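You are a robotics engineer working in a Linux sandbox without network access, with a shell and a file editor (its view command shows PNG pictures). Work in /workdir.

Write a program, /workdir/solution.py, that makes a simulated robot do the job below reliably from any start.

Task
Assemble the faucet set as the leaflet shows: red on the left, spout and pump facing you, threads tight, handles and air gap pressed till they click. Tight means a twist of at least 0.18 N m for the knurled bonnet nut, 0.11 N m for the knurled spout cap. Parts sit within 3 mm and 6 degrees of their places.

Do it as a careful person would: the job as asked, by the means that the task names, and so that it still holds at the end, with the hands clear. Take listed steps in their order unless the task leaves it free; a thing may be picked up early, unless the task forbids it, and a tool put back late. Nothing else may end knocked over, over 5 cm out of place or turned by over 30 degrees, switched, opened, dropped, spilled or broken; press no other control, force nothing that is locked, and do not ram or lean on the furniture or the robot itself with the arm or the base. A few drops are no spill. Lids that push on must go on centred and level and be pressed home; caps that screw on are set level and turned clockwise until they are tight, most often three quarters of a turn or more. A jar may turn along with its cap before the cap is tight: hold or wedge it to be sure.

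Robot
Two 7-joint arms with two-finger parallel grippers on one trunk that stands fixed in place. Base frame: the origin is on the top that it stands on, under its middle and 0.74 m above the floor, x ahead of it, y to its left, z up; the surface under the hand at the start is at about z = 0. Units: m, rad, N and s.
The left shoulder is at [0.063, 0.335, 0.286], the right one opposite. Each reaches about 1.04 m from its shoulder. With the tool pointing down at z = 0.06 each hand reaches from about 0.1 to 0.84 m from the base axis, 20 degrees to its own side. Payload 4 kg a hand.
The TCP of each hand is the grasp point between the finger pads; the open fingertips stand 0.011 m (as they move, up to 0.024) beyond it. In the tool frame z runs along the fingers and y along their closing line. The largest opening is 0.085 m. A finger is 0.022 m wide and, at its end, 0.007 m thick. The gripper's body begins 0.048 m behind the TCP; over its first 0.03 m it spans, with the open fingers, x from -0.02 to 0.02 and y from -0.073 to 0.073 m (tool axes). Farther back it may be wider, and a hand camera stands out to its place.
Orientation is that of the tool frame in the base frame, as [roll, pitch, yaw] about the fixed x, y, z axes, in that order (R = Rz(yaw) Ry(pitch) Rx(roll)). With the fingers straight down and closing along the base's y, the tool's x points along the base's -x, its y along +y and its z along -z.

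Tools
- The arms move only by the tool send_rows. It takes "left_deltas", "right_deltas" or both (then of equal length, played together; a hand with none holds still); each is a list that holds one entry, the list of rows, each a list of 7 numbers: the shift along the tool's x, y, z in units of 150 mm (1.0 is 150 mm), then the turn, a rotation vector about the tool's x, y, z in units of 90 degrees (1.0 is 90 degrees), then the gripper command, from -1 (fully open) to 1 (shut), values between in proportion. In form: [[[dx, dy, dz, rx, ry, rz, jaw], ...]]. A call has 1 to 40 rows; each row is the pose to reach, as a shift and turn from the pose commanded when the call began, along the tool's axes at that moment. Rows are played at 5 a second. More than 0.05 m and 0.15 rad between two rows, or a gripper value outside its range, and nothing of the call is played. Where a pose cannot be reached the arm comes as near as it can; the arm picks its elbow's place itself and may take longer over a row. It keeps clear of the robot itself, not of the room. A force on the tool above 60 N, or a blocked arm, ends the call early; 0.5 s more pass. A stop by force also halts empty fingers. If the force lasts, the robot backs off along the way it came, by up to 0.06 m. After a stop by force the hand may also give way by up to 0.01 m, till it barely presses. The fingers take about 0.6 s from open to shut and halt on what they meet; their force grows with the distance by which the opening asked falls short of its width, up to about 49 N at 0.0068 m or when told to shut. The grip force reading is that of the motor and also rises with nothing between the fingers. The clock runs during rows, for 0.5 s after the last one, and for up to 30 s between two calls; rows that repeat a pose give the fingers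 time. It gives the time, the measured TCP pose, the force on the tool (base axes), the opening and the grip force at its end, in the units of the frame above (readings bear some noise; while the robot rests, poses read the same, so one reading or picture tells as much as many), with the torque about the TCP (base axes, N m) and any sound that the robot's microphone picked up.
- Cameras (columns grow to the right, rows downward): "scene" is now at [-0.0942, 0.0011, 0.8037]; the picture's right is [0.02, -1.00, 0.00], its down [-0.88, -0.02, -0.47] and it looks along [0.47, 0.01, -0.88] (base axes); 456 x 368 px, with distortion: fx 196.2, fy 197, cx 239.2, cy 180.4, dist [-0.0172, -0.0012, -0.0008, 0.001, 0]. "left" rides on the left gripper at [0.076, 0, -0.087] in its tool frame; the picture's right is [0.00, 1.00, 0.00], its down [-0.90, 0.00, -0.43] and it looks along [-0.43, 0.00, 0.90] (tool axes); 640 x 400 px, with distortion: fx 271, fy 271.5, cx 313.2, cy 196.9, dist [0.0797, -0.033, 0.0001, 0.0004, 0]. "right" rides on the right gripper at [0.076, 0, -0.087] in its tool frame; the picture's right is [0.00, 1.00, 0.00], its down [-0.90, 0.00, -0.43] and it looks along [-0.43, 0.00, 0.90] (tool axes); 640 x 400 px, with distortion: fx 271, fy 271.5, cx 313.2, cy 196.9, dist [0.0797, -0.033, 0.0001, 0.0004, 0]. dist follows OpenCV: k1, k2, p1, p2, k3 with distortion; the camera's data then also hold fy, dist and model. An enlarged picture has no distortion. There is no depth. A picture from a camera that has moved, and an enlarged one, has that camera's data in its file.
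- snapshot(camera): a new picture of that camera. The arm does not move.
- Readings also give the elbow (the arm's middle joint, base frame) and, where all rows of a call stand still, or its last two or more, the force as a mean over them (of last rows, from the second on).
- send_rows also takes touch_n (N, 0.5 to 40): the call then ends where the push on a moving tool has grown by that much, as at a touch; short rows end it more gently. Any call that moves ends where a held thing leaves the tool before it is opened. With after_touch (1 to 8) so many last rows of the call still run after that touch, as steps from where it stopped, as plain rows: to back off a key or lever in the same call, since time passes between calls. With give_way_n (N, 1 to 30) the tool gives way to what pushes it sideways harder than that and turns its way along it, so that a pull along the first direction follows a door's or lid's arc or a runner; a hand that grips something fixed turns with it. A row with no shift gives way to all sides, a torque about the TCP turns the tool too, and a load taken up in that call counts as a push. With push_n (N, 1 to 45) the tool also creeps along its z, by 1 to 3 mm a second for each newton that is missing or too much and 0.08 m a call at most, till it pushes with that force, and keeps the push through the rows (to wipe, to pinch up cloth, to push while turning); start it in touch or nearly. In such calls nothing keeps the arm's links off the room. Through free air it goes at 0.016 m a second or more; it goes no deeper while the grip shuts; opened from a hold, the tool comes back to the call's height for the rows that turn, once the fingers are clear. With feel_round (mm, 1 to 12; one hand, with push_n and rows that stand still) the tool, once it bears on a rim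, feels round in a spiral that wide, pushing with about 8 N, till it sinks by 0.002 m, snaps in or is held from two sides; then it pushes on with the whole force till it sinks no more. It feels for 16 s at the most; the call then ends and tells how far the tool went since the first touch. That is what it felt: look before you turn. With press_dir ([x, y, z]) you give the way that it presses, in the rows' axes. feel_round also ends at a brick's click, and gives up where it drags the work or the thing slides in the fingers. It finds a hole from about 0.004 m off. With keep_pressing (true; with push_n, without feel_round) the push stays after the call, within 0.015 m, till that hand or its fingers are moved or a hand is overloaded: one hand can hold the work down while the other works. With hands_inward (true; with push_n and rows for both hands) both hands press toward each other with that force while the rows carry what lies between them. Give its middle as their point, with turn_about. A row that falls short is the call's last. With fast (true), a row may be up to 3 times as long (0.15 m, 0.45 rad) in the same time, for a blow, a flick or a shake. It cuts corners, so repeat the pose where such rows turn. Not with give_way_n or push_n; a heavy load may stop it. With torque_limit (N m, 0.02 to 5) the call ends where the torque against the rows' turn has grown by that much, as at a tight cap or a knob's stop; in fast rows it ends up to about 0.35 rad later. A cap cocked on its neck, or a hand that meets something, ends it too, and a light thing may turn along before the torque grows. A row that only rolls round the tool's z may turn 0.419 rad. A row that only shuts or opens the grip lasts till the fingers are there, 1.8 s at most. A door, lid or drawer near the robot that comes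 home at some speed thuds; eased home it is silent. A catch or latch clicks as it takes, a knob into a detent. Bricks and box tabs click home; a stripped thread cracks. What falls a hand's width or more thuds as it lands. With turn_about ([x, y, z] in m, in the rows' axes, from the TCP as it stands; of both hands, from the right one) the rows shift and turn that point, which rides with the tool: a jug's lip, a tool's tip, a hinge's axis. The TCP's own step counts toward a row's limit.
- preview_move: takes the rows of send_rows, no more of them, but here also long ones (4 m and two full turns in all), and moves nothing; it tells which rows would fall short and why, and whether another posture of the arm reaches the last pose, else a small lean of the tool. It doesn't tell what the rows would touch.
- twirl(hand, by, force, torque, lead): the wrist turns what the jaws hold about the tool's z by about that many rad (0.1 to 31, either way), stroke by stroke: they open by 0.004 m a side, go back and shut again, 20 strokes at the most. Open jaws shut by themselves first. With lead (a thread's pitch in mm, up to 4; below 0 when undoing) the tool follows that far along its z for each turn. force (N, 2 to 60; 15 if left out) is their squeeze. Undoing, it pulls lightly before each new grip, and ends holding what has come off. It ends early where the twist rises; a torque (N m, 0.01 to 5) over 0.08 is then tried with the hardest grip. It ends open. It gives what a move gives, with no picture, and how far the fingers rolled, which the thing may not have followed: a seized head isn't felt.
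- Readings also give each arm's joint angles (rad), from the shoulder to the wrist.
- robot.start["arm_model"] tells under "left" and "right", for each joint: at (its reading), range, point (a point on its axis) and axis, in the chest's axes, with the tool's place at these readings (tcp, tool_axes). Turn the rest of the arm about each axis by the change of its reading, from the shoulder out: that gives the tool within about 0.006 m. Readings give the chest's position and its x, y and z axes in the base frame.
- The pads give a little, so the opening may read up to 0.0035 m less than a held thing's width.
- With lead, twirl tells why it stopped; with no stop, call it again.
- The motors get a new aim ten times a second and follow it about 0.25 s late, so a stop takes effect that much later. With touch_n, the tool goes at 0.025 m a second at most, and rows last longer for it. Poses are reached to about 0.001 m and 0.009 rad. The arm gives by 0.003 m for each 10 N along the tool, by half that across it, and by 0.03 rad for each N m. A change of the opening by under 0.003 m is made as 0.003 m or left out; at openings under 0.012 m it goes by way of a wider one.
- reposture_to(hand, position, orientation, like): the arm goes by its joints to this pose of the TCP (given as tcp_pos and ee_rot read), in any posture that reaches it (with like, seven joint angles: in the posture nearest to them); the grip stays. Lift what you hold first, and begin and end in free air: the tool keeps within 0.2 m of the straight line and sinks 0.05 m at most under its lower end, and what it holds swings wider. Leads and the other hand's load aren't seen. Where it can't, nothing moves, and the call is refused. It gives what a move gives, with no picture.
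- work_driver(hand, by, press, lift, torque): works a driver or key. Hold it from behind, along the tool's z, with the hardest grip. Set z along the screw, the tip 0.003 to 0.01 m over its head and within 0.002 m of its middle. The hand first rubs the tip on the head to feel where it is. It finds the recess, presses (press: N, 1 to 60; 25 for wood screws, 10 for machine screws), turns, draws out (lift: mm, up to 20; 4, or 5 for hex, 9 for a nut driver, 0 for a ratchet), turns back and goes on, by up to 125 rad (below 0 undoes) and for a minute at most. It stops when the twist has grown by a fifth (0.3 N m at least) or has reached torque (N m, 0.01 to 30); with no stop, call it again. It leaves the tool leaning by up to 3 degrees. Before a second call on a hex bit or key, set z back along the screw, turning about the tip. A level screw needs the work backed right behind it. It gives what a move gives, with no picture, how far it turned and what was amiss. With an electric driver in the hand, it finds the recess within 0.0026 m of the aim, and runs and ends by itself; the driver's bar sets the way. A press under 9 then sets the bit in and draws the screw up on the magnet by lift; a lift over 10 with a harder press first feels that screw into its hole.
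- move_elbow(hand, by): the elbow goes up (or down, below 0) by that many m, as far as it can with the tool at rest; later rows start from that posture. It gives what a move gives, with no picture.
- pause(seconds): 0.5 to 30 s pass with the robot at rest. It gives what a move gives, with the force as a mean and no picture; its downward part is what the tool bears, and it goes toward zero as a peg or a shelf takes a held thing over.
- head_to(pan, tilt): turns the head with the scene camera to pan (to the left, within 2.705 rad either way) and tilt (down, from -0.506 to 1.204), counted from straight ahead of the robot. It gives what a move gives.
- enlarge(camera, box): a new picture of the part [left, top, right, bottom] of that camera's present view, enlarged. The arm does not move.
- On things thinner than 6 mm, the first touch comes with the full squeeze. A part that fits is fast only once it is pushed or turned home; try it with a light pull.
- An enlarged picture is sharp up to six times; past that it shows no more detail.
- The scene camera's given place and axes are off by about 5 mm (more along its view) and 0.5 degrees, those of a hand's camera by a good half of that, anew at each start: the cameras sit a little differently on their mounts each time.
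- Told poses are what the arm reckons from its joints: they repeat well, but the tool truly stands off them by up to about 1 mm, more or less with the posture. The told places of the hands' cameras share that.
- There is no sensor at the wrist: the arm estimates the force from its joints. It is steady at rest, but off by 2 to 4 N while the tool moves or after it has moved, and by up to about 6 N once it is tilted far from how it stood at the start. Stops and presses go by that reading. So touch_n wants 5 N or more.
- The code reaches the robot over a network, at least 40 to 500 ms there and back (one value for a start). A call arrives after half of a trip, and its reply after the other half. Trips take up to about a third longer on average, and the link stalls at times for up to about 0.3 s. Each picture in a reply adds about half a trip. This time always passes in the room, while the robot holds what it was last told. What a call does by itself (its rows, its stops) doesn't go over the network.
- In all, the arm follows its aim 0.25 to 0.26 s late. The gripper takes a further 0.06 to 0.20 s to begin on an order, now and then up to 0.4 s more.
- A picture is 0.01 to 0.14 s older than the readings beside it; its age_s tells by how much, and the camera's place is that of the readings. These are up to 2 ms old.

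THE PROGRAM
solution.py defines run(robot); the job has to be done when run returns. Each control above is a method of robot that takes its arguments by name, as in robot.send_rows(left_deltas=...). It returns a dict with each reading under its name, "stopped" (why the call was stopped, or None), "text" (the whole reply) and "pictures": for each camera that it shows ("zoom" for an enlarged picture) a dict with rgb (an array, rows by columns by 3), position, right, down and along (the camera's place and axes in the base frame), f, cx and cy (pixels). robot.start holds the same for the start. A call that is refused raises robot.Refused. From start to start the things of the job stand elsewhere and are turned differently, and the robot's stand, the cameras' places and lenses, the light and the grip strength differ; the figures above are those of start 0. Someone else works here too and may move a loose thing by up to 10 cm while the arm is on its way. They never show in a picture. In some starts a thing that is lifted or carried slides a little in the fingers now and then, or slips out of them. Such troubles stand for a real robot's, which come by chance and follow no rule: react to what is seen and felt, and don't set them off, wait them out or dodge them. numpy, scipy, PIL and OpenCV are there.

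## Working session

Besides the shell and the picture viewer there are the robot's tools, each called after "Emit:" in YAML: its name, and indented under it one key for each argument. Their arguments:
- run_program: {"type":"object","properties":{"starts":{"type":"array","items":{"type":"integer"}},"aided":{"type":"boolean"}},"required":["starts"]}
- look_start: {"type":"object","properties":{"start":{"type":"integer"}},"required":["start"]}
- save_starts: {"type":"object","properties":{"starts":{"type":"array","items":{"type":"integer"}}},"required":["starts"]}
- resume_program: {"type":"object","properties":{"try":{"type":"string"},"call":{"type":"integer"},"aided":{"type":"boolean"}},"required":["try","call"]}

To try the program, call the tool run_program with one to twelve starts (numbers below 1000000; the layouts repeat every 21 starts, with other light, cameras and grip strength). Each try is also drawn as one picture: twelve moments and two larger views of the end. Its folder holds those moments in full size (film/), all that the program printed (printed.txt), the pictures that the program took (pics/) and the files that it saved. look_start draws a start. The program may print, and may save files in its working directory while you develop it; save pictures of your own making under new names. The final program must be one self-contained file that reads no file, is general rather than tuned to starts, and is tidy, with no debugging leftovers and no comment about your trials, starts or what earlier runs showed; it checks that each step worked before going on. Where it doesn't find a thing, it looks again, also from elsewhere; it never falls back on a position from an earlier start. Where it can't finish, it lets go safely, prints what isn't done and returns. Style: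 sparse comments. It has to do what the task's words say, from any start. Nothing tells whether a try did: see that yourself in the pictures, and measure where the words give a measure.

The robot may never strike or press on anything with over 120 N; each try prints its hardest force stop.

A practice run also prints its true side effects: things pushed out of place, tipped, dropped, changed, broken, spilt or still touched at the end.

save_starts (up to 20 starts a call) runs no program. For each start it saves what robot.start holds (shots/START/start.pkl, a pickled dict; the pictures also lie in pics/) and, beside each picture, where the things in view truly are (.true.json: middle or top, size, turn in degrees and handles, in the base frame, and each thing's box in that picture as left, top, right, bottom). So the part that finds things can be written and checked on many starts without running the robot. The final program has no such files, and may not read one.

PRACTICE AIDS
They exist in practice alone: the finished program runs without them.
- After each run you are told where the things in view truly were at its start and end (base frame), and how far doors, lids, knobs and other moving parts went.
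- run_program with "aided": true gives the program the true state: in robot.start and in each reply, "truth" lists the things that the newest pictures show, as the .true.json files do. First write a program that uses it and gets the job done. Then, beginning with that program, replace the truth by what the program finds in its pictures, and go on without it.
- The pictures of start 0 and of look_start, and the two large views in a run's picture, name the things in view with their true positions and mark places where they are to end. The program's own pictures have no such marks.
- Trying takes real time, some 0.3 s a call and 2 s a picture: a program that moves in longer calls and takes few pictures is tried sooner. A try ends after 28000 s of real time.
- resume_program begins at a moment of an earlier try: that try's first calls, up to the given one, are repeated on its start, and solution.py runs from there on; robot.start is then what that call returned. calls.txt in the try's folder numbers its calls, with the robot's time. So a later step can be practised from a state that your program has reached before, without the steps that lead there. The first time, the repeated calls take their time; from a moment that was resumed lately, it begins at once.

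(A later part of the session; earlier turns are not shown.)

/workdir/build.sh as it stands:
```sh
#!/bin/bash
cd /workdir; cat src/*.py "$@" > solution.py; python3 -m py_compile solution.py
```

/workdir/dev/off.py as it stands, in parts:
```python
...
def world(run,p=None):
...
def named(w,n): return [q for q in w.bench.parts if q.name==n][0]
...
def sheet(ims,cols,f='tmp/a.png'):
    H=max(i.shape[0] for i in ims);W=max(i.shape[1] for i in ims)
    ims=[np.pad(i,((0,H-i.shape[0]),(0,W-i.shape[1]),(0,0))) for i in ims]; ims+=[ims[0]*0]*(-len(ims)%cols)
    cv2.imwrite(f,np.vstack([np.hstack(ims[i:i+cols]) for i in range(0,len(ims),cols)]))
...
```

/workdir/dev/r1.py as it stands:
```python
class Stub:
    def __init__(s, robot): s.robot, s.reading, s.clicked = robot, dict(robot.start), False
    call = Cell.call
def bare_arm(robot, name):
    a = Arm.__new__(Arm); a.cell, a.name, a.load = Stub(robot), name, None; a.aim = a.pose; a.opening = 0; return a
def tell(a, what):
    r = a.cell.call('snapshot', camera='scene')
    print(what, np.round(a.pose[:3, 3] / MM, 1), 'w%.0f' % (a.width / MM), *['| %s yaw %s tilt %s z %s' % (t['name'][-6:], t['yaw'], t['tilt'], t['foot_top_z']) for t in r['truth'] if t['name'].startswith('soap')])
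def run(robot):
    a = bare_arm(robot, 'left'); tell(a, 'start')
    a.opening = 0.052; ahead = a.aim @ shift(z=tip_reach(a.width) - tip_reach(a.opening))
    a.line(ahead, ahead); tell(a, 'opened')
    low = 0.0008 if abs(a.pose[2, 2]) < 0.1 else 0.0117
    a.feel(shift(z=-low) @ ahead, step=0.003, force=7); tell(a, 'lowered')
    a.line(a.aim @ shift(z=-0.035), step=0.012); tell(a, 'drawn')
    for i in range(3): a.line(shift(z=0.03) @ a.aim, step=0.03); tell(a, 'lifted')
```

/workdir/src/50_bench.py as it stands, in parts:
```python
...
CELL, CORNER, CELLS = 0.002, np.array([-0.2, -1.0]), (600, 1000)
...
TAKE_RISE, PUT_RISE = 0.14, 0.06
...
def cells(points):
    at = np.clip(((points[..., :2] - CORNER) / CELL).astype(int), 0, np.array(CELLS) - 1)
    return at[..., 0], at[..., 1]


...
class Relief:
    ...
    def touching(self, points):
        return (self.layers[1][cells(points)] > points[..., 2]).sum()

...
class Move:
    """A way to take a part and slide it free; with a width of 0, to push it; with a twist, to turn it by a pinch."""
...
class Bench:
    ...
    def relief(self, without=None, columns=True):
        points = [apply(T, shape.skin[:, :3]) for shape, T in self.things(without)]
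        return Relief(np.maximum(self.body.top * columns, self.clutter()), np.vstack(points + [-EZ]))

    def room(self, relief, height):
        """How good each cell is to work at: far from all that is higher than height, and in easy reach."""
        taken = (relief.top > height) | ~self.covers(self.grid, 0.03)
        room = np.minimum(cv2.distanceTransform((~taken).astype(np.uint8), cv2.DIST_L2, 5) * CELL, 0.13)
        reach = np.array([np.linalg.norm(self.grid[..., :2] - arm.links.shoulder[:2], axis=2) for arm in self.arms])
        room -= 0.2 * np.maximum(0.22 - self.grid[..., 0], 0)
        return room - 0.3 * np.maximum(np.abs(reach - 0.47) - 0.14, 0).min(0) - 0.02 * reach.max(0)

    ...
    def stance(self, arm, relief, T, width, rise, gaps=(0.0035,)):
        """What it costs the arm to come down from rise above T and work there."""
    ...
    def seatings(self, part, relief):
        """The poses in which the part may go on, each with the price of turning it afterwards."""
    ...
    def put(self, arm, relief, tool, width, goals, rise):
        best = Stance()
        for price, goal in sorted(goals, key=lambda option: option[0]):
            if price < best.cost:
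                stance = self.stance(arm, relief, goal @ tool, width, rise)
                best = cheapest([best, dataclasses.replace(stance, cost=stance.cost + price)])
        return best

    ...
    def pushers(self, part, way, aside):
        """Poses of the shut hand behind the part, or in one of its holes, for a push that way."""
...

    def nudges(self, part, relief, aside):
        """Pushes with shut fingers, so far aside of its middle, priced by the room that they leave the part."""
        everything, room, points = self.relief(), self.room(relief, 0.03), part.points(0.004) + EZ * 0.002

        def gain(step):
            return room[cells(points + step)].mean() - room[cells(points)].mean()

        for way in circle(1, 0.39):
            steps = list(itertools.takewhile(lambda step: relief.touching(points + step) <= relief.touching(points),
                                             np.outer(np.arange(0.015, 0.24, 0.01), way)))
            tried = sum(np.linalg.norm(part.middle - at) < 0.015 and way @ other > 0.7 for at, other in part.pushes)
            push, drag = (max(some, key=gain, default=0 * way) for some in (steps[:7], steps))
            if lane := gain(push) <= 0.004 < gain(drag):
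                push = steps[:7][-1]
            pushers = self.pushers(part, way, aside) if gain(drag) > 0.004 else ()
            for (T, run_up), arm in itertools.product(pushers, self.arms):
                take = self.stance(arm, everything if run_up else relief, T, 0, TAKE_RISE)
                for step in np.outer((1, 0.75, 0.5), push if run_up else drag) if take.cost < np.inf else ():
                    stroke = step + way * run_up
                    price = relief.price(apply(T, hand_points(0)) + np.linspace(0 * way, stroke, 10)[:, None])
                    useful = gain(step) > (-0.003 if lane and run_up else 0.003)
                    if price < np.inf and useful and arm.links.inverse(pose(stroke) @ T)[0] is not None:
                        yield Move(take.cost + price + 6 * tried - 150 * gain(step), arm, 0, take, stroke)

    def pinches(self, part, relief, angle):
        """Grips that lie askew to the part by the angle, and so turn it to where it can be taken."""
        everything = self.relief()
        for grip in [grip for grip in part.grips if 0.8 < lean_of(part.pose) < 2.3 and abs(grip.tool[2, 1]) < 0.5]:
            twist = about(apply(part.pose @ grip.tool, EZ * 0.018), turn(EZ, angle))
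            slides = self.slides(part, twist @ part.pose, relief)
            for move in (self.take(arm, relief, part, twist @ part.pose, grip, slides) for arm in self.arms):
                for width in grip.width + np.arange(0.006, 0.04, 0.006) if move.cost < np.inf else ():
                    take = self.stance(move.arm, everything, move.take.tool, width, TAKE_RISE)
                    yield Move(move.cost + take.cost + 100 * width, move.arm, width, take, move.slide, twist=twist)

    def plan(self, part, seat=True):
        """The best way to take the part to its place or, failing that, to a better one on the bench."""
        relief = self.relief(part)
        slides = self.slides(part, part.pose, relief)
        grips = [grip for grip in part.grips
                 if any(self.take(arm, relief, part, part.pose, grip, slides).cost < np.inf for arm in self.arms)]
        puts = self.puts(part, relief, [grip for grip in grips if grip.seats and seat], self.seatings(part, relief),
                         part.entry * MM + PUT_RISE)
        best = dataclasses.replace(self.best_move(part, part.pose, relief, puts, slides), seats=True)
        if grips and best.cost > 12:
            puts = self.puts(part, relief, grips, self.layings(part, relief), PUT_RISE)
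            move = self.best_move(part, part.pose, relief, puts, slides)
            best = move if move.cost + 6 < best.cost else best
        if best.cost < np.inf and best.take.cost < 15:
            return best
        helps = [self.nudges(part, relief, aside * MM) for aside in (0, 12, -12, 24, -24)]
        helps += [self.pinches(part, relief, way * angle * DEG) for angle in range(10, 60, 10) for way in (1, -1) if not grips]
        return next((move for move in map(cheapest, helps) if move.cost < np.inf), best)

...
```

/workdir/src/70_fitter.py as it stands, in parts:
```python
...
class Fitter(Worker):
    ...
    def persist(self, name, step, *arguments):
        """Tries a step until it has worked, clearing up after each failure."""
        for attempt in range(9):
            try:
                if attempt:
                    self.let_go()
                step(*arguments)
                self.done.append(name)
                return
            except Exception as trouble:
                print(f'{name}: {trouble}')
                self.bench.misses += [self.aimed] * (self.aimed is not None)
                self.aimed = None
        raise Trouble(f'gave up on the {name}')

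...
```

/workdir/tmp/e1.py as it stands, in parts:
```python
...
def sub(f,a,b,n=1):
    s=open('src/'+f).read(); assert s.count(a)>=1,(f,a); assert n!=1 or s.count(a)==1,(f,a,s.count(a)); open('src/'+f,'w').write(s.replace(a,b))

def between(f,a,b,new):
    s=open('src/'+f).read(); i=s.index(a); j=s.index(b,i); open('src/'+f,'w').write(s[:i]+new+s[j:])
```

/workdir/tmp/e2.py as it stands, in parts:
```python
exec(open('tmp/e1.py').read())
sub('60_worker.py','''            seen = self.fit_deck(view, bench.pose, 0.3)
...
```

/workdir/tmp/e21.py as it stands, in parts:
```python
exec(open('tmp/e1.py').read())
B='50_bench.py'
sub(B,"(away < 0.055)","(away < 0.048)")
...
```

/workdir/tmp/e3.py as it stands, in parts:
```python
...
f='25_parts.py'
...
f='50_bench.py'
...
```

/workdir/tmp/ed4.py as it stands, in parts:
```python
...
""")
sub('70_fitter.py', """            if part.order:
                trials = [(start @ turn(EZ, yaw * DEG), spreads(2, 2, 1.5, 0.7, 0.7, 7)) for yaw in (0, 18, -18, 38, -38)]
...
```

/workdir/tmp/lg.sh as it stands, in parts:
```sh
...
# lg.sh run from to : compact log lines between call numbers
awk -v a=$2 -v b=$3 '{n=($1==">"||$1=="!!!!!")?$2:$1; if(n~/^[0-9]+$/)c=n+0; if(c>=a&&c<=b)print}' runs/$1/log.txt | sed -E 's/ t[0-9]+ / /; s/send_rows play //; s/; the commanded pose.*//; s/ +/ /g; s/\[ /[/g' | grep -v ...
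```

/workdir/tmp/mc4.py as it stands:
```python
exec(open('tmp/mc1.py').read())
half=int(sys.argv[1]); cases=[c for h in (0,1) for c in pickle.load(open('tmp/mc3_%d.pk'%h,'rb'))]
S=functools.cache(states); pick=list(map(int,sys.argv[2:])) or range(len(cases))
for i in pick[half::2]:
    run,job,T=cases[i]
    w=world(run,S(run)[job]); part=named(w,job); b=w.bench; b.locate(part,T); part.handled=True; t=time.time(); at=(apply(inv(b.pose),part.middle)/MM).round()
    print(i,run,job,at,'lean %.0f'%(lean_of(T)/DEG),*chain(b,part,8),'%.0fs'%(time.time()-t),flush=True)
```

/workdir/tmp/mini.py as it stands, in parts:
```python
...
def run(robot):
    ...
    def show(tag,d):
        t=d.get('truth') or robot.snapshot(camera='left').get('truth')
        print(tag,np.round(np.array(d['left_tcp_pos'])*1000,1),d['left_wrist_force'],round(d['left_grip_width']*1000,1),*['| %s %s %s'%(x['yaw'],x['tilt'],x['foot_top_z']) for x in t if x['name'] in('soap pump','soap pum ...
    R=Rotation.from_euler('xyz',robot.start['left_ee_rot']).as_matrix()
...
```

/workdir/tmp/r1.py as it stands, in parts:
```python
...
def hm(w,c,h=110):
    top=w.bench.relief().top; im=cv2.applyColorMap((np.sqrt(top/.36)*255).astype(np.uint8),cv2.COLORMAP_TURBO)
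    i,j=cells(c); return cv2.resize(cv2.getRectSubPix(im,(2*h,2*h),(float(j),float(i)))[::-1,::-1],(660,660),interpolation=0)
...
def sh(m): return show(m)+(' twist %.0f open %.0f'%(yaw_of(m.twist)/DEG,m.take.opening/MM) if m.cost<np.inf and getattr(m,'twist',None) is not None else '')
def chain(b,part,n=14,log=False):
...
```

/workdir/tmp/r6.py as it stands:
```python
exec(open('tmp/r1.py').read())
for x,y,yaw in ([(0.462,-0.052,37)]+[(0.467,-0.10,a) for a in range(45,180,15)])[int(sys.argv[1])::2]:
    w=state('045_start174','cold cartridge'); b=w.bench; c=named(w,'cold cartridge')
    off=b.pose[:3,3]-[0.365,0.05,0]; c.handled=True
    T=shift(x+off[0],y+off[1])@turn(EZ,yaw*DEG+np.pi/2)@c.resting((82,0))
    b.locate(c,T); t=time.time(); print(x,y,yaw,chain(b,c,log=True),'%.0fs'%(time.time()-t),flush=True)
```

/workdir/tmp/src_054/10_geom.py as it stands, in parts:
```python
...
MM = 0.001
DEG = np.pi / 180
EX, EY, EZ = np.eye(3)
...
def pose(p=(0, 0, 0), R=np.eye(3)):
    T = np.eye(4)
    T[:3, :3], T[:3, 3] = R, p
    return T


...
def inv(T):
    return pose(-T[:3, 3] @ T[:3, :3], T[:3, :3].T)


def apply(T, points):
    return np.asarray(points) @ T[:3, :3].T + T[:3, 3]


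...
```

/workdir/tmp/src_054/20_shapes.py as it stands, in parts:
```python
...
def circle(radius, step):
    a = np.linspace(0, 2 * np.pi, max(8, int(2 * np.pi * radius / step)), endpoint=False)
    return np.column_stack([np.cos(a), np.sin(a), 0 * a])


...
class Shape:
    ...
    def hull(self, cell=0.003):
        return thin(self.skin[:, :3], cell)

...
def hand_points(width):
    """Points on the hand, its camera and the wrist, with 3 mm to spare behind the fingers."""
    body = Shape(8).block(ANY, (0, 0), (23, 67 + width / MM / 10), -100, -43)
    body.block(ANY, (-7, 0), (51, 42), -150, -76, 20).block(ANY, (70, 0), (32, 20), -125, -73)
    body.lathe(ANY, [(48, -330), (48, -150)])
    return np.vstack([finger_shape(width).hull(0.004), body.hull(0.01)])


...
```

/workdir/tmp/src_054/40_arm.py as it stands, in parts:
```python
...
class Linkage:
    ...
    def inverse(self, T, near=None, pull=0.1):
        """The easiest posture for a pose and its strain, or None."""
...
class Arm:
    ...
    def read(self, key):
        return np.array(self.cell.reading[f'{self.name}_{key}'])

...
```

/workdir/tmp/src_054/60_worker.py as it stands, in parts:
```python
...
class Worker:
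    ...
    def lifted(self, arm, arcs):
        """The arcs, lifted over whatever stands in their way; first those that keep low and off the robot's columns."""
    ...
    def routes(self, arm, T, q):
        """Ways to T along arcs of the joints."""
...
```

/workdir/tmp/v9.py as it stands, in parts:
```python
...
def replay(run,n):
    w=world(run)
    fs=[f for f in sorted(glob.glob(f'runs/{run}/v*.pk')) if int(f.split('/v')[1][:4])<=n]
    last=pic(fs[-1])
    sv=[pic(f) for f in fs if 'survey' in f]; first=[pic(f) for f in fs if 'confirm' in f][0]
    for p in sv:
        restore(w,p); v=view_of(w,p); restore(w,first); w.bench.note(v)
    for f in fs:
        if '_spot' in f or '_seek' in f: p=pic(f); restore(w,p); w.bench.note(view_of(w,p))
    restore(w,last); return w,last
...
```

```bash
cd /workdir; cat runs/056_start237/log.txt | sed -E 's/ t[0-9]+ / /; s/; the commanded pose.*//; s/ +/ /g; s/\[ /[/g' | grep -vE "preview_move|sight_place" | cut -c1-200 | sed -n 8,190p
```

```text
deck right [-1.8 -0.2] -0.36 0.99
59 survey hot cartridge MISSING | cold cartridge [-12.2 -13.8 17.8] lean 0/82 | deck plate [0.6 0.3 -0. ] lean 0/0 | hot bonnet nut [0.2 0. -0. ] lean 0/0 | cold bonnet nut [-1.6 1.7 -0. ] lean 0/0 | 
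===== cold cartridge real 261
63 sight_perched False like 0.65 0.00 1.00 w1.7 #0 / 0.59 0.00 1.00 w1.5 #0 / 0.55 0.00 1.00 w1.2 #0 
71 peer right slant 0 at [89.3 -103.7 13.9]
72 confirm True like 0.92 0.98 1.00 w6.9 #0 / 0.57 0.18 1.00 w0.9 #0 / 0.91 0.97 1.00 w6.9 #0 err[-0.4 0.3 0.2] lean 82/82
72 seek cold cartridge [435.9 -70.5 9.8] err[-0.4 0.3 0.2] lean 82/82
75 peer right slant 30 at [89.9 -103.6 13.9]
76 confirm True like 0.95 0.97 1.00 w8.0 #0 / 0.49 0.38 1.00 w0.8 #0 / 0.94 0.97 1.00 w8.0 #0 err[0.5 1.5 0.3] lean 82/82
80 peer right slant 0 at [90.8 -102.4 13.9]
81 confirm True like 0.93 0.96 1.00 w7.1 #0 / 0.54 0.16 1.00 w0.9 #0 / 0.92 0.96 1.00 w7.0 #0 err[-0.5 0.3 0.2] lean 82/82
86 confirm True like 0.94 0.87 1.00 w10.2 #0 err[-0.6 0.4 0. ] lean 0/0
90 confirm True like 0.95 0.91 1.00 w10.5 #0 err[-0.1 -0.1 -0.1] lean 0/0
90 approach ASIDE cold handleright w49 open 63 tilt 15 cost 1.2 0.3 seats False at [439.5 -220.6 31.7] slide [0. 0. 0.]
92 reach_in miss [-0.7 0.6 -0.4]
96 load w48.9 moved [-0.3 -0. -0.1] [0.1 0.1 0.2] like 0.95 0.95 1.00 w10.7 #0 err[-0. 0.4 0.1] lean 0/0
100 load w48.9 moved [0. -0. 0.] [0. 0. 0.] like 0.94 0.86 1.00 w11.2 #0 err[-0.2 -0.9 0.5] lean 0/0
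 > 101 send_rows line feel stopped in row 23 (right hand): touch
103 lay_down 
106 peer right slant 1 at [89.7 -103.6 13.9]
107 confirm True like 0.88 0.97 1.00 w6.9 #0 / 0.52 0.17 1.00 w1.1 #0 / 0.88 0.97 1.00 w6.9 #0 err[-0.2 -0.2 0.3] lean 82/82
115 confirm True like 0.93 0.98 1.00 w8.7 #0 err[0.3 0.5 -0.1] lean 0/0
119 confirm True like 0.94 0.96 1.00 w9.0 #0 err[0.1 0.3 -0.2] lean 0/0
119 approach ASIDE hot handleleft w49 open 63 tilt 0 cost 0.8 0.0 seats False at [472.1 317.3 29.5] slide [0. 0. 0.]
121 reach_in miss [-0. 0.1 -0.5]
125 load w48.9 moved [0.2 -0.1 0.3] [-0. -0. -0.1] like 0.94 0.93 1.00 w10.5 #0 err[0.1 -1. -0. ] lean 0/0
 > 130 reposture_to travel carry 
131 load w48.9 moved [0. -0. 0.] [0. 0. 0.] like 0.94 0.89 1.00 w10.7 #0 err[-0.5 0.3 -0. ] lean 0/0
 > 132 send_rows line feel stopped in row 23 (left hand): touch
134 lay_down 
137 peer left slant 0 at [90.1 -104.1 13.9]
138 confirm True like 0.85 0.97 1.00 w6.4 #0 / 0.49 0.19 1.00 w0.8 #0 / 0.86 0.97 1.00 w6.4 #0 err[1.2 0.5 0.3] lean 82/82
 > 144 reposture_to travel approach 
145 confirm True like 0.90 0.99 0.64 w9.0 #0 err[0.8 0.2 0. ] lean 0/0
149 confirm True like 0.95 0.94 0.31 w9.6 #0 err[0.1 -0. -0.1] lean 0/0
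149 approach ASIDE deck plateleft w0 open 0 tilt 0 cost -0.0 0.9 seats False at [453.3 202.9 38.4] slide [0. 165. 0.]
151 reach_in miss [-0.1 -0.2 0.4]
159 confirm True like 0.92 0.97 1.00 w7.0 #0 / 0.45 0.17 1.00 w0.6 #0 / 0.92 0.97 1.00 w6.9 #0 err[0.2 1.1 0.2] lean 82/82
163 confirm True like 0.93 0.96 0.87 w6.5 #0 / 0.50 0.19 0.93 w1.1 #0 / 0.93 0.96 0.87 w6.6 #0 err[0.2 1.5 0.2] lean 82/82
163 approach left w0 open 0 tilt 15 cost 3.5 0.8 seats False at [459.2 -14.6 33.4] slide [-0. -52.5 0. ]
165 reach_in miss [0.5 -0.4 0.2]
172 confirm True like 0.96 0.98 1.00 w7.5 #3 / 0.47 0.75 0.88 w1.6 #0 / 0.62 0.80 1.00 w3.1 #0 err[1.1 -0. 0.3] lean 82/82
176 confirm True like 0.86 0.96 0.90 w5.9 #0 / 0.58 0.20 0.94 w1.4 #0 / 0.86 0.96 0.90 w5.9 #0 err[1.2 1. 0.2] lean 82/82
176 approach left w0 open 0 tilt 15 cost 3.2 2.5 seats False at [464.2 -48.7 30. ] slide [-0. -90. 0.]
178 reach_in miss [0.7 0.1 0.3]
189 confirm True like 0.96 0.97 1.00 w7.9 #3 / 0.42 0.86 1.00 w1.3 #0 / 0.41 0.86 1.00 w1.2 #0 err[-0.5 0.5 0.3] lean 82/82
194 confirm True like 0.88 0.96 1.00 w7.0 #0 / 0.43 0.26 1.00 w0.8 #0 / 0.87 0.96 1.00 w7.0 #0 err[1.2 0.8 0.2] lean 82/82
198 confirm True like 0.88 0.98 1.00 w7.3 #0 / 0.50 0.38 1.00 w1.6 #0 / 0.88 0.98 1.00 w7.4 #0 err[1.4 0.7 0.2] lean 82/82
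198 approach right w0 open 0 tilt 15 cost 1.1 0.5 seats False at [474.3 -215. 28.4] slide [0. 52.5 0. ]
200 reach_in miss [0.6 -0. -0.7]
208 confirm True like 0.94 0.96 1.00 w7.2 #3 / 0.28 0.03 1.00 w-0.6 #0 / 0.41 0.09 1.00 w0.4 #0 err[0.1 -0.6 0.3] lean 82/82
 > 213 reposture_to travel park 
217 confirm True like 0.88 0.90 1.00 w6.9 #0 / 0.35 0.46 1.00 w-0.4 #0 / 0.88 0.90 1.00 w6.9 #0 err[1.8 -0.1 0.2] lean 82/82
221 confirm True like 0.91 0.91 1.00 w7.5 #0 / 0.42 0.37 1.00 w0.2 #0 / 0.90 0.91 1.00 w7.5 #0 err[1.8 0.5 0.2] lean 82/82
221 approach left w38 open 52 tilt 8 cost 19.5 2.5 seats False at [460.7 -139. 27.7] slide [0. 0. 0.]
223 reach_in miss [-0. -0. -0.1]
230 confirm True like 0.91 0.91 1.00 w7.4 #0 / 0.29 0.48 1.00 w-1.3 #0 / 0.91 0.91 1.00 w7.3 #0 err[0.6 0. 0.2] lean 82/82
234 confirm True like 0.91 0.92 1.00 w7.6 #0 / 0.36 0.56 0.94 w-0.6 #0 / 0.92 0.92 1.00 w7.6 #0 err[0.9 0. 0.1] lean 82/82
234 approach left w20 open 34 tilt 8 cost 7.2 2.5 seats False at [461. -139.2 27.6] slide [0. 0. 0.]
236 reach_in miss [-0. 0.4 0.2]
240 load w19.6 moved [-0.2 -0.1 0.5] [-0. -0.4 -0.5] like 0.99 1.00 0.96 w8.4 #0 err[1. -0.1 -1.3] lean 83/82
 > 244 reposture_to travel carry 
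245 load w19.6 moved [0. 0. 0.] [0. 0. 0.] like 0.98 0.99 0.96 w8.5 #0 err[-0.5 -0.1 0.1] lean 82/82
 > 246 send_rows line feel stopped in row 23 (left hand): touch
248 lay_down 
!!!!! 248 cold cartridge it cannot be taken in a way that fits
===== cold cartridge real 906
 > 255 reposture_to travel approach it found no way there; nothing moved
256 confirm True like 0.90 0.96 1.00 w7.6 #0 / 0.28 0.36 1.00 w-0.6 #0 / 0.90 0.96 1.00 w7.7 #0 err[-1.4 -0.4 0.2] lean 82/82
 > 265 reposture_to travel approach 
266 confirm True like 0.93 0.97 1.00 w7.7 #0 / 0.40 0.43 1.00 w0.2 #0 / 0.93 0.97 1.00 w7.7 #0 err[-1.7 -0.3 0.2] lean 82/82
270 confirm True like 0.92 0.99 0.68 w6.5 #0 / 0.48 0.95 0.46 w1.0 #0 / 0.92 0.99 0.68 w6.6 #0 err[-1.5 -0.2 0.2] lean 82/82
270 approach right w9 open 23 tilt 31 cost 7.0 0.3 seats True at [113.7 -168.4 35.5] slide [0. 0. 0.]
272 reach_in miss [-0.7 -0.5 0.3]
276 load w8.8 moved [-0.8 -0. -0.1] [0. 0. -0.1] like 0.96 1.00 0.39 w4.3 #0 err[-0.4 -0.5 0.9] lean 82/82
 > 279 send_rows line move stopped in row 8 (right hand): the held thing left the tool
!!!!! 279 cold cartridge it slipped out of the fingers
===== cold cartridge real 967
 > 286 reposture_to travel revisits 
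291 peer right slant 0 at [-324.5 -263.3 13.9]
292 confirm True like 0.90 0.96 1.00 w7.1 #0 / 0.34 0.21 1.00 w-0.3 #0 / 0.90 0.96 1.00 w7.2 #0 err[-0.6 -0. 0.2] lean 82/82
292 seek cold cartridge [60.4 -232.5 9.8] err[-0.6 -0. 0.2] lean 82/82
 > 325 reposture_to travel approach it found no way there; nothing moved
!!!!! 325 cold cartridge the arm did not get there
===== cold cartridge real 1021
 > 360 reposture_to travel approach 
 > 362 reposture_to travel approach it found no way there; nothing moved
363 confirm True like 0.87 0.94 1.00 w7.2 #0 / 0.20 0.57 1.00 w-1.7 #0 / 0.88 0.94 1.00 w7.3 #0 err[-1.1 0.3 0.2] lean 82/82
367 confirm True like 0.99 0.98 1.00 w8.5 #2 / 0.35 0.22 0.95 w-0.1 #0 / 0.85 0.95 1.00 w6.8 #0 err[0.4 -0.1 0.3] lean 82/82
367 approach right w14 open 28 tilt 53 cost 1.2 0.7 seats True at [18.4 -196.1 28.8] slide [0. 0. 0.]
369 reach_in miss [0.7 -0.4 -0.2]
373 load w14.0 moved [-0.8 0.4 -0.1] [-0.7 0.6 1.2] like 1.00 0.99 0.82 w8.1 #0 err[-0.6 0.2 -0.3] lean 82/82
 > 381 send_rows line move heard: thud | stopped in row 6 (right hand): the held thing left the tool
!!!!! 381 cold cartridge it slipped out of the fingers
===== cold cartridge real 1088
 > 420 reposture_to travel revisits 
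 > 453 reposture_to travel overlook 
454 peer right slant 15 at [-393.7 -139. 14.5]
455 confirm True like 0.69 0.86 1.00 w4.3 #0 / 0.42 0.49 0.79 w0.5 #0 / 0.88 0.94 1.00 w7.4 #0 err[-0.3 -0.7 0.2] lean 82/82
455 seek cold cartridge [-6.6 -99.8 9.9] err[-0.3 -0.7 0.2] lean 82/82
 > 486 reposture_to travel park 
 > 517 reposture_to travel approach it found no way there; nothing moved
!!!!! 517 cold cartridge the arm did not get there
===== cold cartridge real 1235
 > 523 reposture_to travel park 
 > 553 reposture_to travel approach it found no way there; nothing moved
!!!!! 553 cold cartridge the arm did not get there
===== cold cartridge real 1272
 > 585 reposture_to travel approach it found no way there; nothing moved
!!!!! 585 cold cartridge the arm did not get there
===== cold cartridge real 1294
 > 620 reposture_to travel approach it found no way there; nothing moved
!!!!! 620 cold cartridge the arm did not get there
===== cold cartridge real 1325
 > 626 reposture_to travel park 
 > 656 reposture_to travel approach 
658 confirm True like 0.87 0.94 1.00 w7.0 #0 / 0.25 0.26 0.95 w-0.7 #0 / 0.87 0.94 1.00 w7.0 #0 err[0.5 -0.2 0.2] lean 82/82
662 confirm True like 0.93 0.95 1.00 w7.6 #0 / 0.35 0.32 0.92 w0.1 #0 / 0.92 0.95 1.00 w7.5 #0 err[0. 0.2 0.2] lean 82/82
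662 approach right w9 open 23 tilt 36 cost 3.4 0.6 seats True at [-68.3 -80.3 34.8] slide [0. 0. 0.]
664 reach_in miss [0.2 -0.5 -0.1]
668 load w8.8 moved [-0.1 -0.3 -0.1] [0.1 0.6 -0.3] like 0.95 0.97 0.94 w7.5 #0 err[0.7 0.6 0.2] lean 83/82
 > 675 send_rows line move stopped in row 5 (right hand): the held thing left the tool
!!!!! 675 cold cartridge it slipped out of the fingers
Traceback (most recent call last):
 File "solution.py", line 2494, in run
 for part in b.parts[1:3]: w.persist(part.name, w.install, part)
 ~~~~~~~~~^^^^^^^^^^^^^^^^^^^^^^^^^^^^
 File "solution.py", line 2476, in persist
 return _persist(w, name, guarded, *a)
 File "solution.py", line 2323, in persist
 raise Trouble(f'gave up on the {name}')
<run_path>.Trouble: gave up on the cold cartridge
```

```bash
cd /workdir
cat > tmp/r7.py <<'EOF'
exec(open('tmp/r1.py').read())
run='056_start237'; ims=[]
def load(n):
    fs=[f for f in sorted(glob.glob(f'runs/{run}/v*.pk')) if int(f.split('/v')[1][:4])<=n]
    ps=[pickle.load(open(f,'rb')) for f in fs]; p=dict(ps[-1]); p['clutter']=[q['clutter'] for q in ps if q.get('clutter') is not None][-1]
    return world(run,p),p
if sys.argv[0].endswith('r7.py'):
    w,p=load(198); c=named(w,'cold cartridge'); b=w.bench; ims.append(hm(w,c.middle)); print(sh(b.plan(c)))
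    w,p=load(240); c=named(w,'cold cartridge'); b=w.bench; r=b.relief(c); m=b.room(r,0)
    im=cv2.applyColorMap((np.clip(m/0.13,0,1)*255).astype(np.uint8),cv2.COLORMAP_TURBO)[::-1,::-1][80:560,130:870].copy(); ims.append(im)
    for _ in range(6):
        spot=b.grid[np.unravel_index(m.argmax(),CELLS)].astype(float); print(spot,'%.3f'%m.max()); m[np.linalg.norm(b.grid-spot,axis=2)<0.15]=-1
    sheet(ims,2)
    for n in (276,373,668):
        w,p=load(n); a=[a for a in w.arms if a.name==p['cam']][0]; c=named(w,'cold cartridge'); b=w.bench
        a.load,a.held,a.aim,a.opening=c,p['held'],p['tool'],0; w.cell.reading[a.name+'_grip_width']=p['width']
        r=b.relief(c); put=b.put(a,r,inv(a.held),a.width,b.seatings(c,r),c.entry*MM+PUT_RISE)
        a.aim=w.lifted(a,[[a.aim]])[0][0]
        for route in w.routes(a,put.hover,put.posture):
            P=[apply(T@a.held,c.shape.hull()) for T in route]; feet=np.array([[0,0],[0.063,0.335],[0.063,-0.335]])
            print(n,len(route),[(round(float(np.linalg.norm(q[:,None,:2]-feet,axis=2).min()/MM)),round(float(q[:,2].min()/MM))) for q in P[:10]])
EOF
OMP_NUM_THREADS=1 python3 tmp/r7.py
```

```text
right w0 tilt 15 cost 1.3 take 1.0 seats False slide [ 0.  52.5  0. ]
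[ 0.17 -0.03  0.  ] 0.113
[ 0.14 -0.18  0.  ] 0.096
[0.23 0.53 0.  ] 0.092
[0.67 0.46 0.  ] 0.080
[0.07 0.15 0.  ] 0.080
[ 0.37 -0.47  0.  ] 0.078
276 23 [(157, 39), (159, 36), (158, 35), (159, 34), (162, 33), (168, 33), (169, 34), (161, 36), (155, 39), (151, 43)]
276 28 [(157, 39), (191, 47), (188, 57), (194, 71), (208, 88), (228, 107), (252, 128), (279, 152), (307, 177), (335, 204)]
276 29 [(157, 39), (179, 48), (200, 58), (215, 71), (231, 86), (252, 102), (275, 119), (291, 136), (305, 155), (318, 176)]
373 52 [(96, 39), (133, 36), (98, 37), (82, 45), (91, 59), (118, 78), (152, 102), (187, 130), (221, 161), (230, 193)]
373 51 [(96, 39), (138, 38), (103, 40), (71, 46), (49, 58), (46, 74), (63, 94), (88, 117), (113, 143), (137, 170)]
373 54 [(96, 39), (136, 36), (100, 34), (71, 38), (60, 46), (72, 58), (98, 74), (127, 94), (157, 117), (154, 141)]
373 38 [(96, 39), (126, 36), (81, 38), (46, 48), (48, 66), (80, 90), (118, 120), (153, 155), (134, 193), (103, 235)]
373 69 [(96, 39), (130, 38), (86, 33), (50, 28), (46, 23), (80, 20), (120, 22), (164, 26), (122, 30), (82, 34)]
668 39 [(79, 39), (78, 37), (71, 38), (70, 38), (76, 39), (84, 39), (95, 39), (105, 40), (115, 40), (125, 41)]
668 55 [(79, 39), (58, 44), (36, 53), (16, 61), (25, 70), (50, 79), (79, 88), (107, 98), (131, 107), (156, 117)]
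668 65 [(79, 39), (65, 42), (51, 48), (35, 54), (31, 60), (38, 66), (52, 73), (71, 79), (92, 85), (113, 92)]
668 54 [(79, 39), (64, 42), (49, 47), (28, 53), (13, 59), (17, 65), (37, 72), (53, 79), (68, 87), (85, 95)]
```

View /workdir/tmp/a.png

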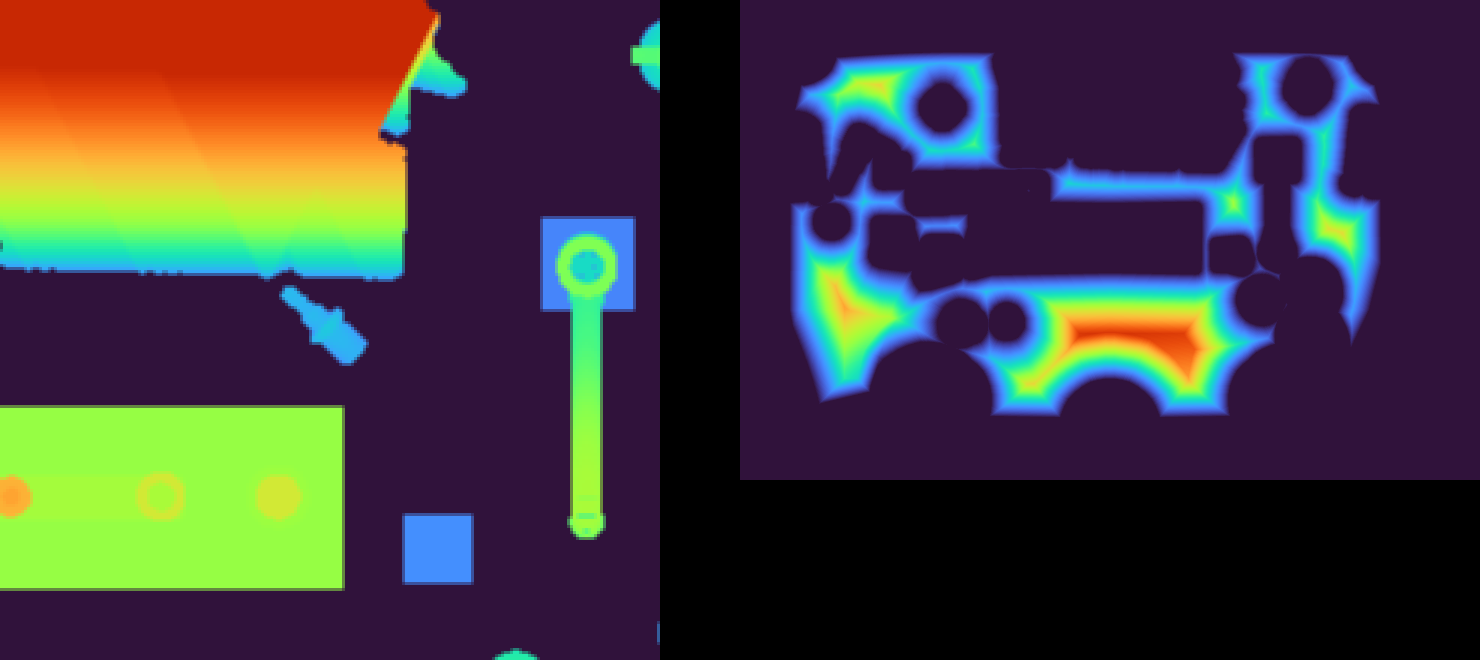

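```bash
cd /workdir && python3 - <<'EOF'
exec(open('tmp/e1.py').read())
between('50_bench.py','    def nudges(','    def pinches(','''    def nudges(self, part, relief, aside, lane=False):
        """Pushes with shut fingers, so far aside of its middle, that leave the part more room or, in a lane, lead there."""
        everything, room, points = self.relief(), self.room(relief, 0.03), part.points(0.004) + EZ * 0.002

        def gain(step):
            return room[cells(points + step)].mean() - room[cells(points)].mean()

        for way in circle(1, 0.39):
            steps = list(itertools.takewhile(lambda step: relief.touching(points + step) <= relief.touching(points),
                                             np.outer(np.arange(0.015, 0.24, 0.01), way)))
            tried = sum(np.linalg.norm(part.middle - at) < 0.015 and way @ other > 0.7 for at, other in part.pushes)
            push, drag = (max(some, key=gain, default=0 * way) for some in (steps[:7], steps))
            if gain(drag) <= 0.004 or lane and any(way @ other < -0.5 for _, other in part.pushes):
                continue
            push, least = (steps[:7][-1], -0.003) if lane else (push, 0.003)
            for (T, run_up), arm in itertools.product(self.pushers(part, way, aside), self.arms):
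                take = self.stance(arm, everything if run_up else relief, T, 0, TAKE_RISE)
                for step in np.outer((1, 0.75, 0.5), push if run_up else drag) if take.cost < np.inf else ():
                    stroke = step + way * run_up
                    price = relief.price(apply(T, hand_points(0)) + np.linspace(0 * way, stroke, 10)[:, None])
                    if price < np.inf and gain(step) > least and arm.links.inverse(pose(stroke) @ T)[0] is not None:
                        yield Move(take.cost + price + 6 * tried - 150 * gain(step), arm, 0, take, stroke)

''')
sub('50_bench.py','''        helps += [self.pinches(part, relief, way * angle * DEG) for angle in range(10, 60, 10) for way in (1, -1) if not grips]
''','''        if best.cost == np.inf:
            helps += [self.pinches(part, relief, way * angle * DEG) for angle in range(10, 60, 10) for way in (1, -1)]
            helps += [self.nudges(part, relief, 0, lane=True)]
''')
sub('70_fitter.py','for attempt in range(9):','for attempt in range(14):')
EOF
sed -n '/def plan/,/def follow/p' src/50_bench.py
cat > tmp/r8.py <<'EOF'
exec(open('tmp/r7.py').read())
w,p=load(198); c=named(w,'cold cartridge'); print(chain(w.bench,c,log=True))
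w,p=load(163); c=named(w,'cold cartridge'); print(chain(w.bench,c,log=True))
EOF
OMP_NUM_THREADS=1 python3 tmp/r8.py > tmp/o0.txt 2>&1 & OMP_NUM_THREADS=1 python3 tmp/r6.py 0 > tmp/o1.txt 2>&1; wait; cat tmp/o0.txt; grep -v "^    " tmp/o1.txt
```

```text
    def plan(self, part, seat=True):
        """The best way to take the part to its place or, failing that, to a better one on the bench."""
        relief = self.relief(part)
        slides = self.slides(part, part.pose, relief)
        grips = [grip for grip in part.grips
                 if any(self.take(arm, relief, part, part.pose, grip, slides).cost < np.inf for arm in self.arms)]
        puts = self.puts(part, relief, [grip for grip in grips if grip.seats and seat], self.seatings(part, relief),
                         part.entry * MM + PUT_RISE)
        best = dataclasses.replace(self.best_move(part, part.pose, relief, puts, slides), seats=True)
        if grips and best.cost > 12:
            puts = self.puts(part, relief, grips, self.layings(part, relief), PUT_RISE)
            move = self.best_move(part, part.pose, relief, puts, slides)
            best = move if move.cost + 6 < best.cost else best
        if best.cost < np.inf and best.take.cost < 15:
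            return best
        helps = [self.nudges(part, relief, aside * MM) for aside in (0, 12, -12, 24, -24)]
        if best.cost == np.inf:
            helps += [self.pinches(part, relief, way * angle * DEG) for angle in range(10, 60, 10) for way in (1, -1)]
            helps += [self.nudges(part, relief, 0, lane=True)]
        return next((move for move in map(cheapest, helps) if move.cost < np.inf), best)

    def neighbour(self, part):
        """The nearest loose part that hems this one in, by itself or by way of others, and can be moved."""
        row = [part]
        for link in row:
            tree = cKDTree(link.points(0.006))
            gaps = {p: tree.query(p.points(0.006))[0].min() for p in self.parts
                    if p not in row and p.pose is not None and not p.fitted}
            for other in sorted((p for p in gaps if gaps[p] < 0.12), key=gaps.get):
                if self.plan(other, False).cost < np.inf:
                    return other
                row.append(other)
        return None

    def follow(self, move, part, before):
    cold cartridge [ 475. -163.   13.] left w0 tilt 15 cost 1.7 take 0.8 seats False slide [ -0. -90.   0.]
    cold cartridge [ 475. -244.   13.] right w9 tilt 8 cost 11.1 take 0.8 seats True slide [0. 0. 0.]
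(True, ['push'])
    cold cartridge [453. -54.  13.] right w0 tilt 15 cost 21.1 take 16.0 seats False slide [19.4  -8.04  0.  ]
    cold cartridge [464. -58.  13.] right w9 tilt 36 cost 19.3 take 16.5 seats True slide [0. 0. 0.]
(True, ['push'])
0.462 -0.052 37 (True, ['hot handle:away', 'deck plate:push', 'twist']) 45s
0.467 -0.1 60 (True, ['twist']) 19s
0.467 -0.1 90 (True, ['cold handle:away', 'push', 'push']) 45s
0.467 -0.1 120 (True, ['cold handle:away', 'twist']) 45s
0.467 -0.1 150 (True, ['twist']) 22s
```

```bash
cd /workdir && python3 dev/mkres.py 045_start177 419 "b = w.bench; sp = b.named['spout']; part.handled = False
w.guide(sp, b.place(sp) @ turn(EZ, 1))
arm = w.fetch(part, seat=False).arm
goals = [(500 * (x - 0.08), shift(*apply(b.pose, (-x, 0.02, 0))) @ turn(EZ, a)) for a in np.arange(0, 6.28, .26) for x in (0.08, 0.09, 0.1, 0.11, 0.12, 0.13)]
goal, opening = w.carry(arm, goals, PUT_RISE)
arm.feel(part.shape.standing(goal, -0.008) @ inv(arm.held), step=0.003, force=7); w.release(arm, opening)
w.centre_spout(); part.lose()
for p in b.parts[-4:]: w.persist(p.name, w.install, p)
w.persist('last look', w.review); w.persist('end', w.clear_hands)"; sed -n 415,421p runs/045_start177/calls.txt
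```

```text
415 1160.8 s send_rows
416 1161.6 s preview_move
417 1165.0 s send_rows
418 1165.6 s enlarge
419 1166.5 s enlarge
420 1168.6 s send_rows
421 1170.4 s send_rows
```

Emit:
resume_program:
  try: "045_start177"
  call: 418
  aided: true

```text
start 177: the program ran to its end; ended at 1920 s after 351 calls; force stops 0; side effects: none; picture: runs/057_start177/film.png
truly, at the start (base frame, m): hot cartridge middle [0.494, 0.261, 0.032], turned -22.0 degrees; cold cartridge middle [0.472, -0.18, 0.032], turned -178.0 degrees; deck plate middle [0.139, 0.085, 0.01], turned -65.0 degrees; swivel spout middle [0.436, -0.335, 0.056], turned -90.0 degrees; soap pump collar middle [0.401, 0.403, 0.02], turned -20.0 degrees; soap pump middle [0.512, 0.489, 0.009], turned 153.0 degrees; knurled bonnet nut middle [0.172, 0.483, 0.009], turned -102.0 degrees; hot faucet handle middle [0.405, 0.317, 0.034], turned -91.0 degrees; knurled bonnet nut middle [0.238, -0.16, 0.009], turned 162.0 degrees; cold faucet handle middle [0.495, -0.25, 0.034], turned -92.0 degrees; knurled spout cap middle [0.487, -0.112, 0.012], turned -118.0 degrees; air gap cap middle [0.164, 0.395, 0.009], turned 0.0 degrees; air gap cover middle [0.23, -0.293, 0.023], turned 142.0 degrees
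truly, at the end (base frame, m): hot cartridge middle [0.366, 0.15, 0.126], turned -97.0 degrees; cold cartridge middle [0.364, -0.05, 0.126], turned 153.0 degrees; deck plate middle [0.365, 0.051, 0.094], turned 89.0 degrees; swivel spout middle [0.283, 0.049, 0.151], turned -89.0 degrees; soap pump collar middle [0.364, 0.227, 0.084], turned 104.0 degrees; soap pump middle [0.334, 0.228, 0.082], turned -91.0 degrees; knurled bonnet nut middle [0.365, -0.05, 0.12], turned -166.0 degrees; hot faucet handle middle [0.366, 0.15, 0.139], turned -90.0 degrees; knurled bonnet nut middle [0.365, 0.15, 0.12], turned -2.0 degrees; cold faucet handle middle [0.364, -0.05, 0.139], turned -90.0 degrees; knurled spout cap middle [0.365, 0.05, 0.181], turned -25.0 degrees; air gap cover middle [0.365, -0.128, 0.111], turned 51.0 degrees
```

```bash
cd /workdir && cat build.sh && wc -l src/*.py && awk 'length>126 {print FILENAME": "FNR}' src/*.py; wc -l runs/057_start177/log.txt; diff -rq src tmp/src_054
```

```text
#!/bin/bash
cd /workdir; cat src/*.py "$@" > solution.py; python3 -m py_compile solution.py
   103 src/10_geom.py
   240 src/20_shapes.py
   180 src/25_parts.py
   356 src/30_vision.py
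   196 src/40_arm.py
   394 src/50_bench.py
   438 src/60_worker.py
   447 src/70_fitter.py
  2354 total
155 runs/057_start177/log.txt
Files src/50_bench.py and tmp/src_054/50_bench.py differ
Files src/70_fitter.py and tmp/src_054/70_fitter.py differ
```

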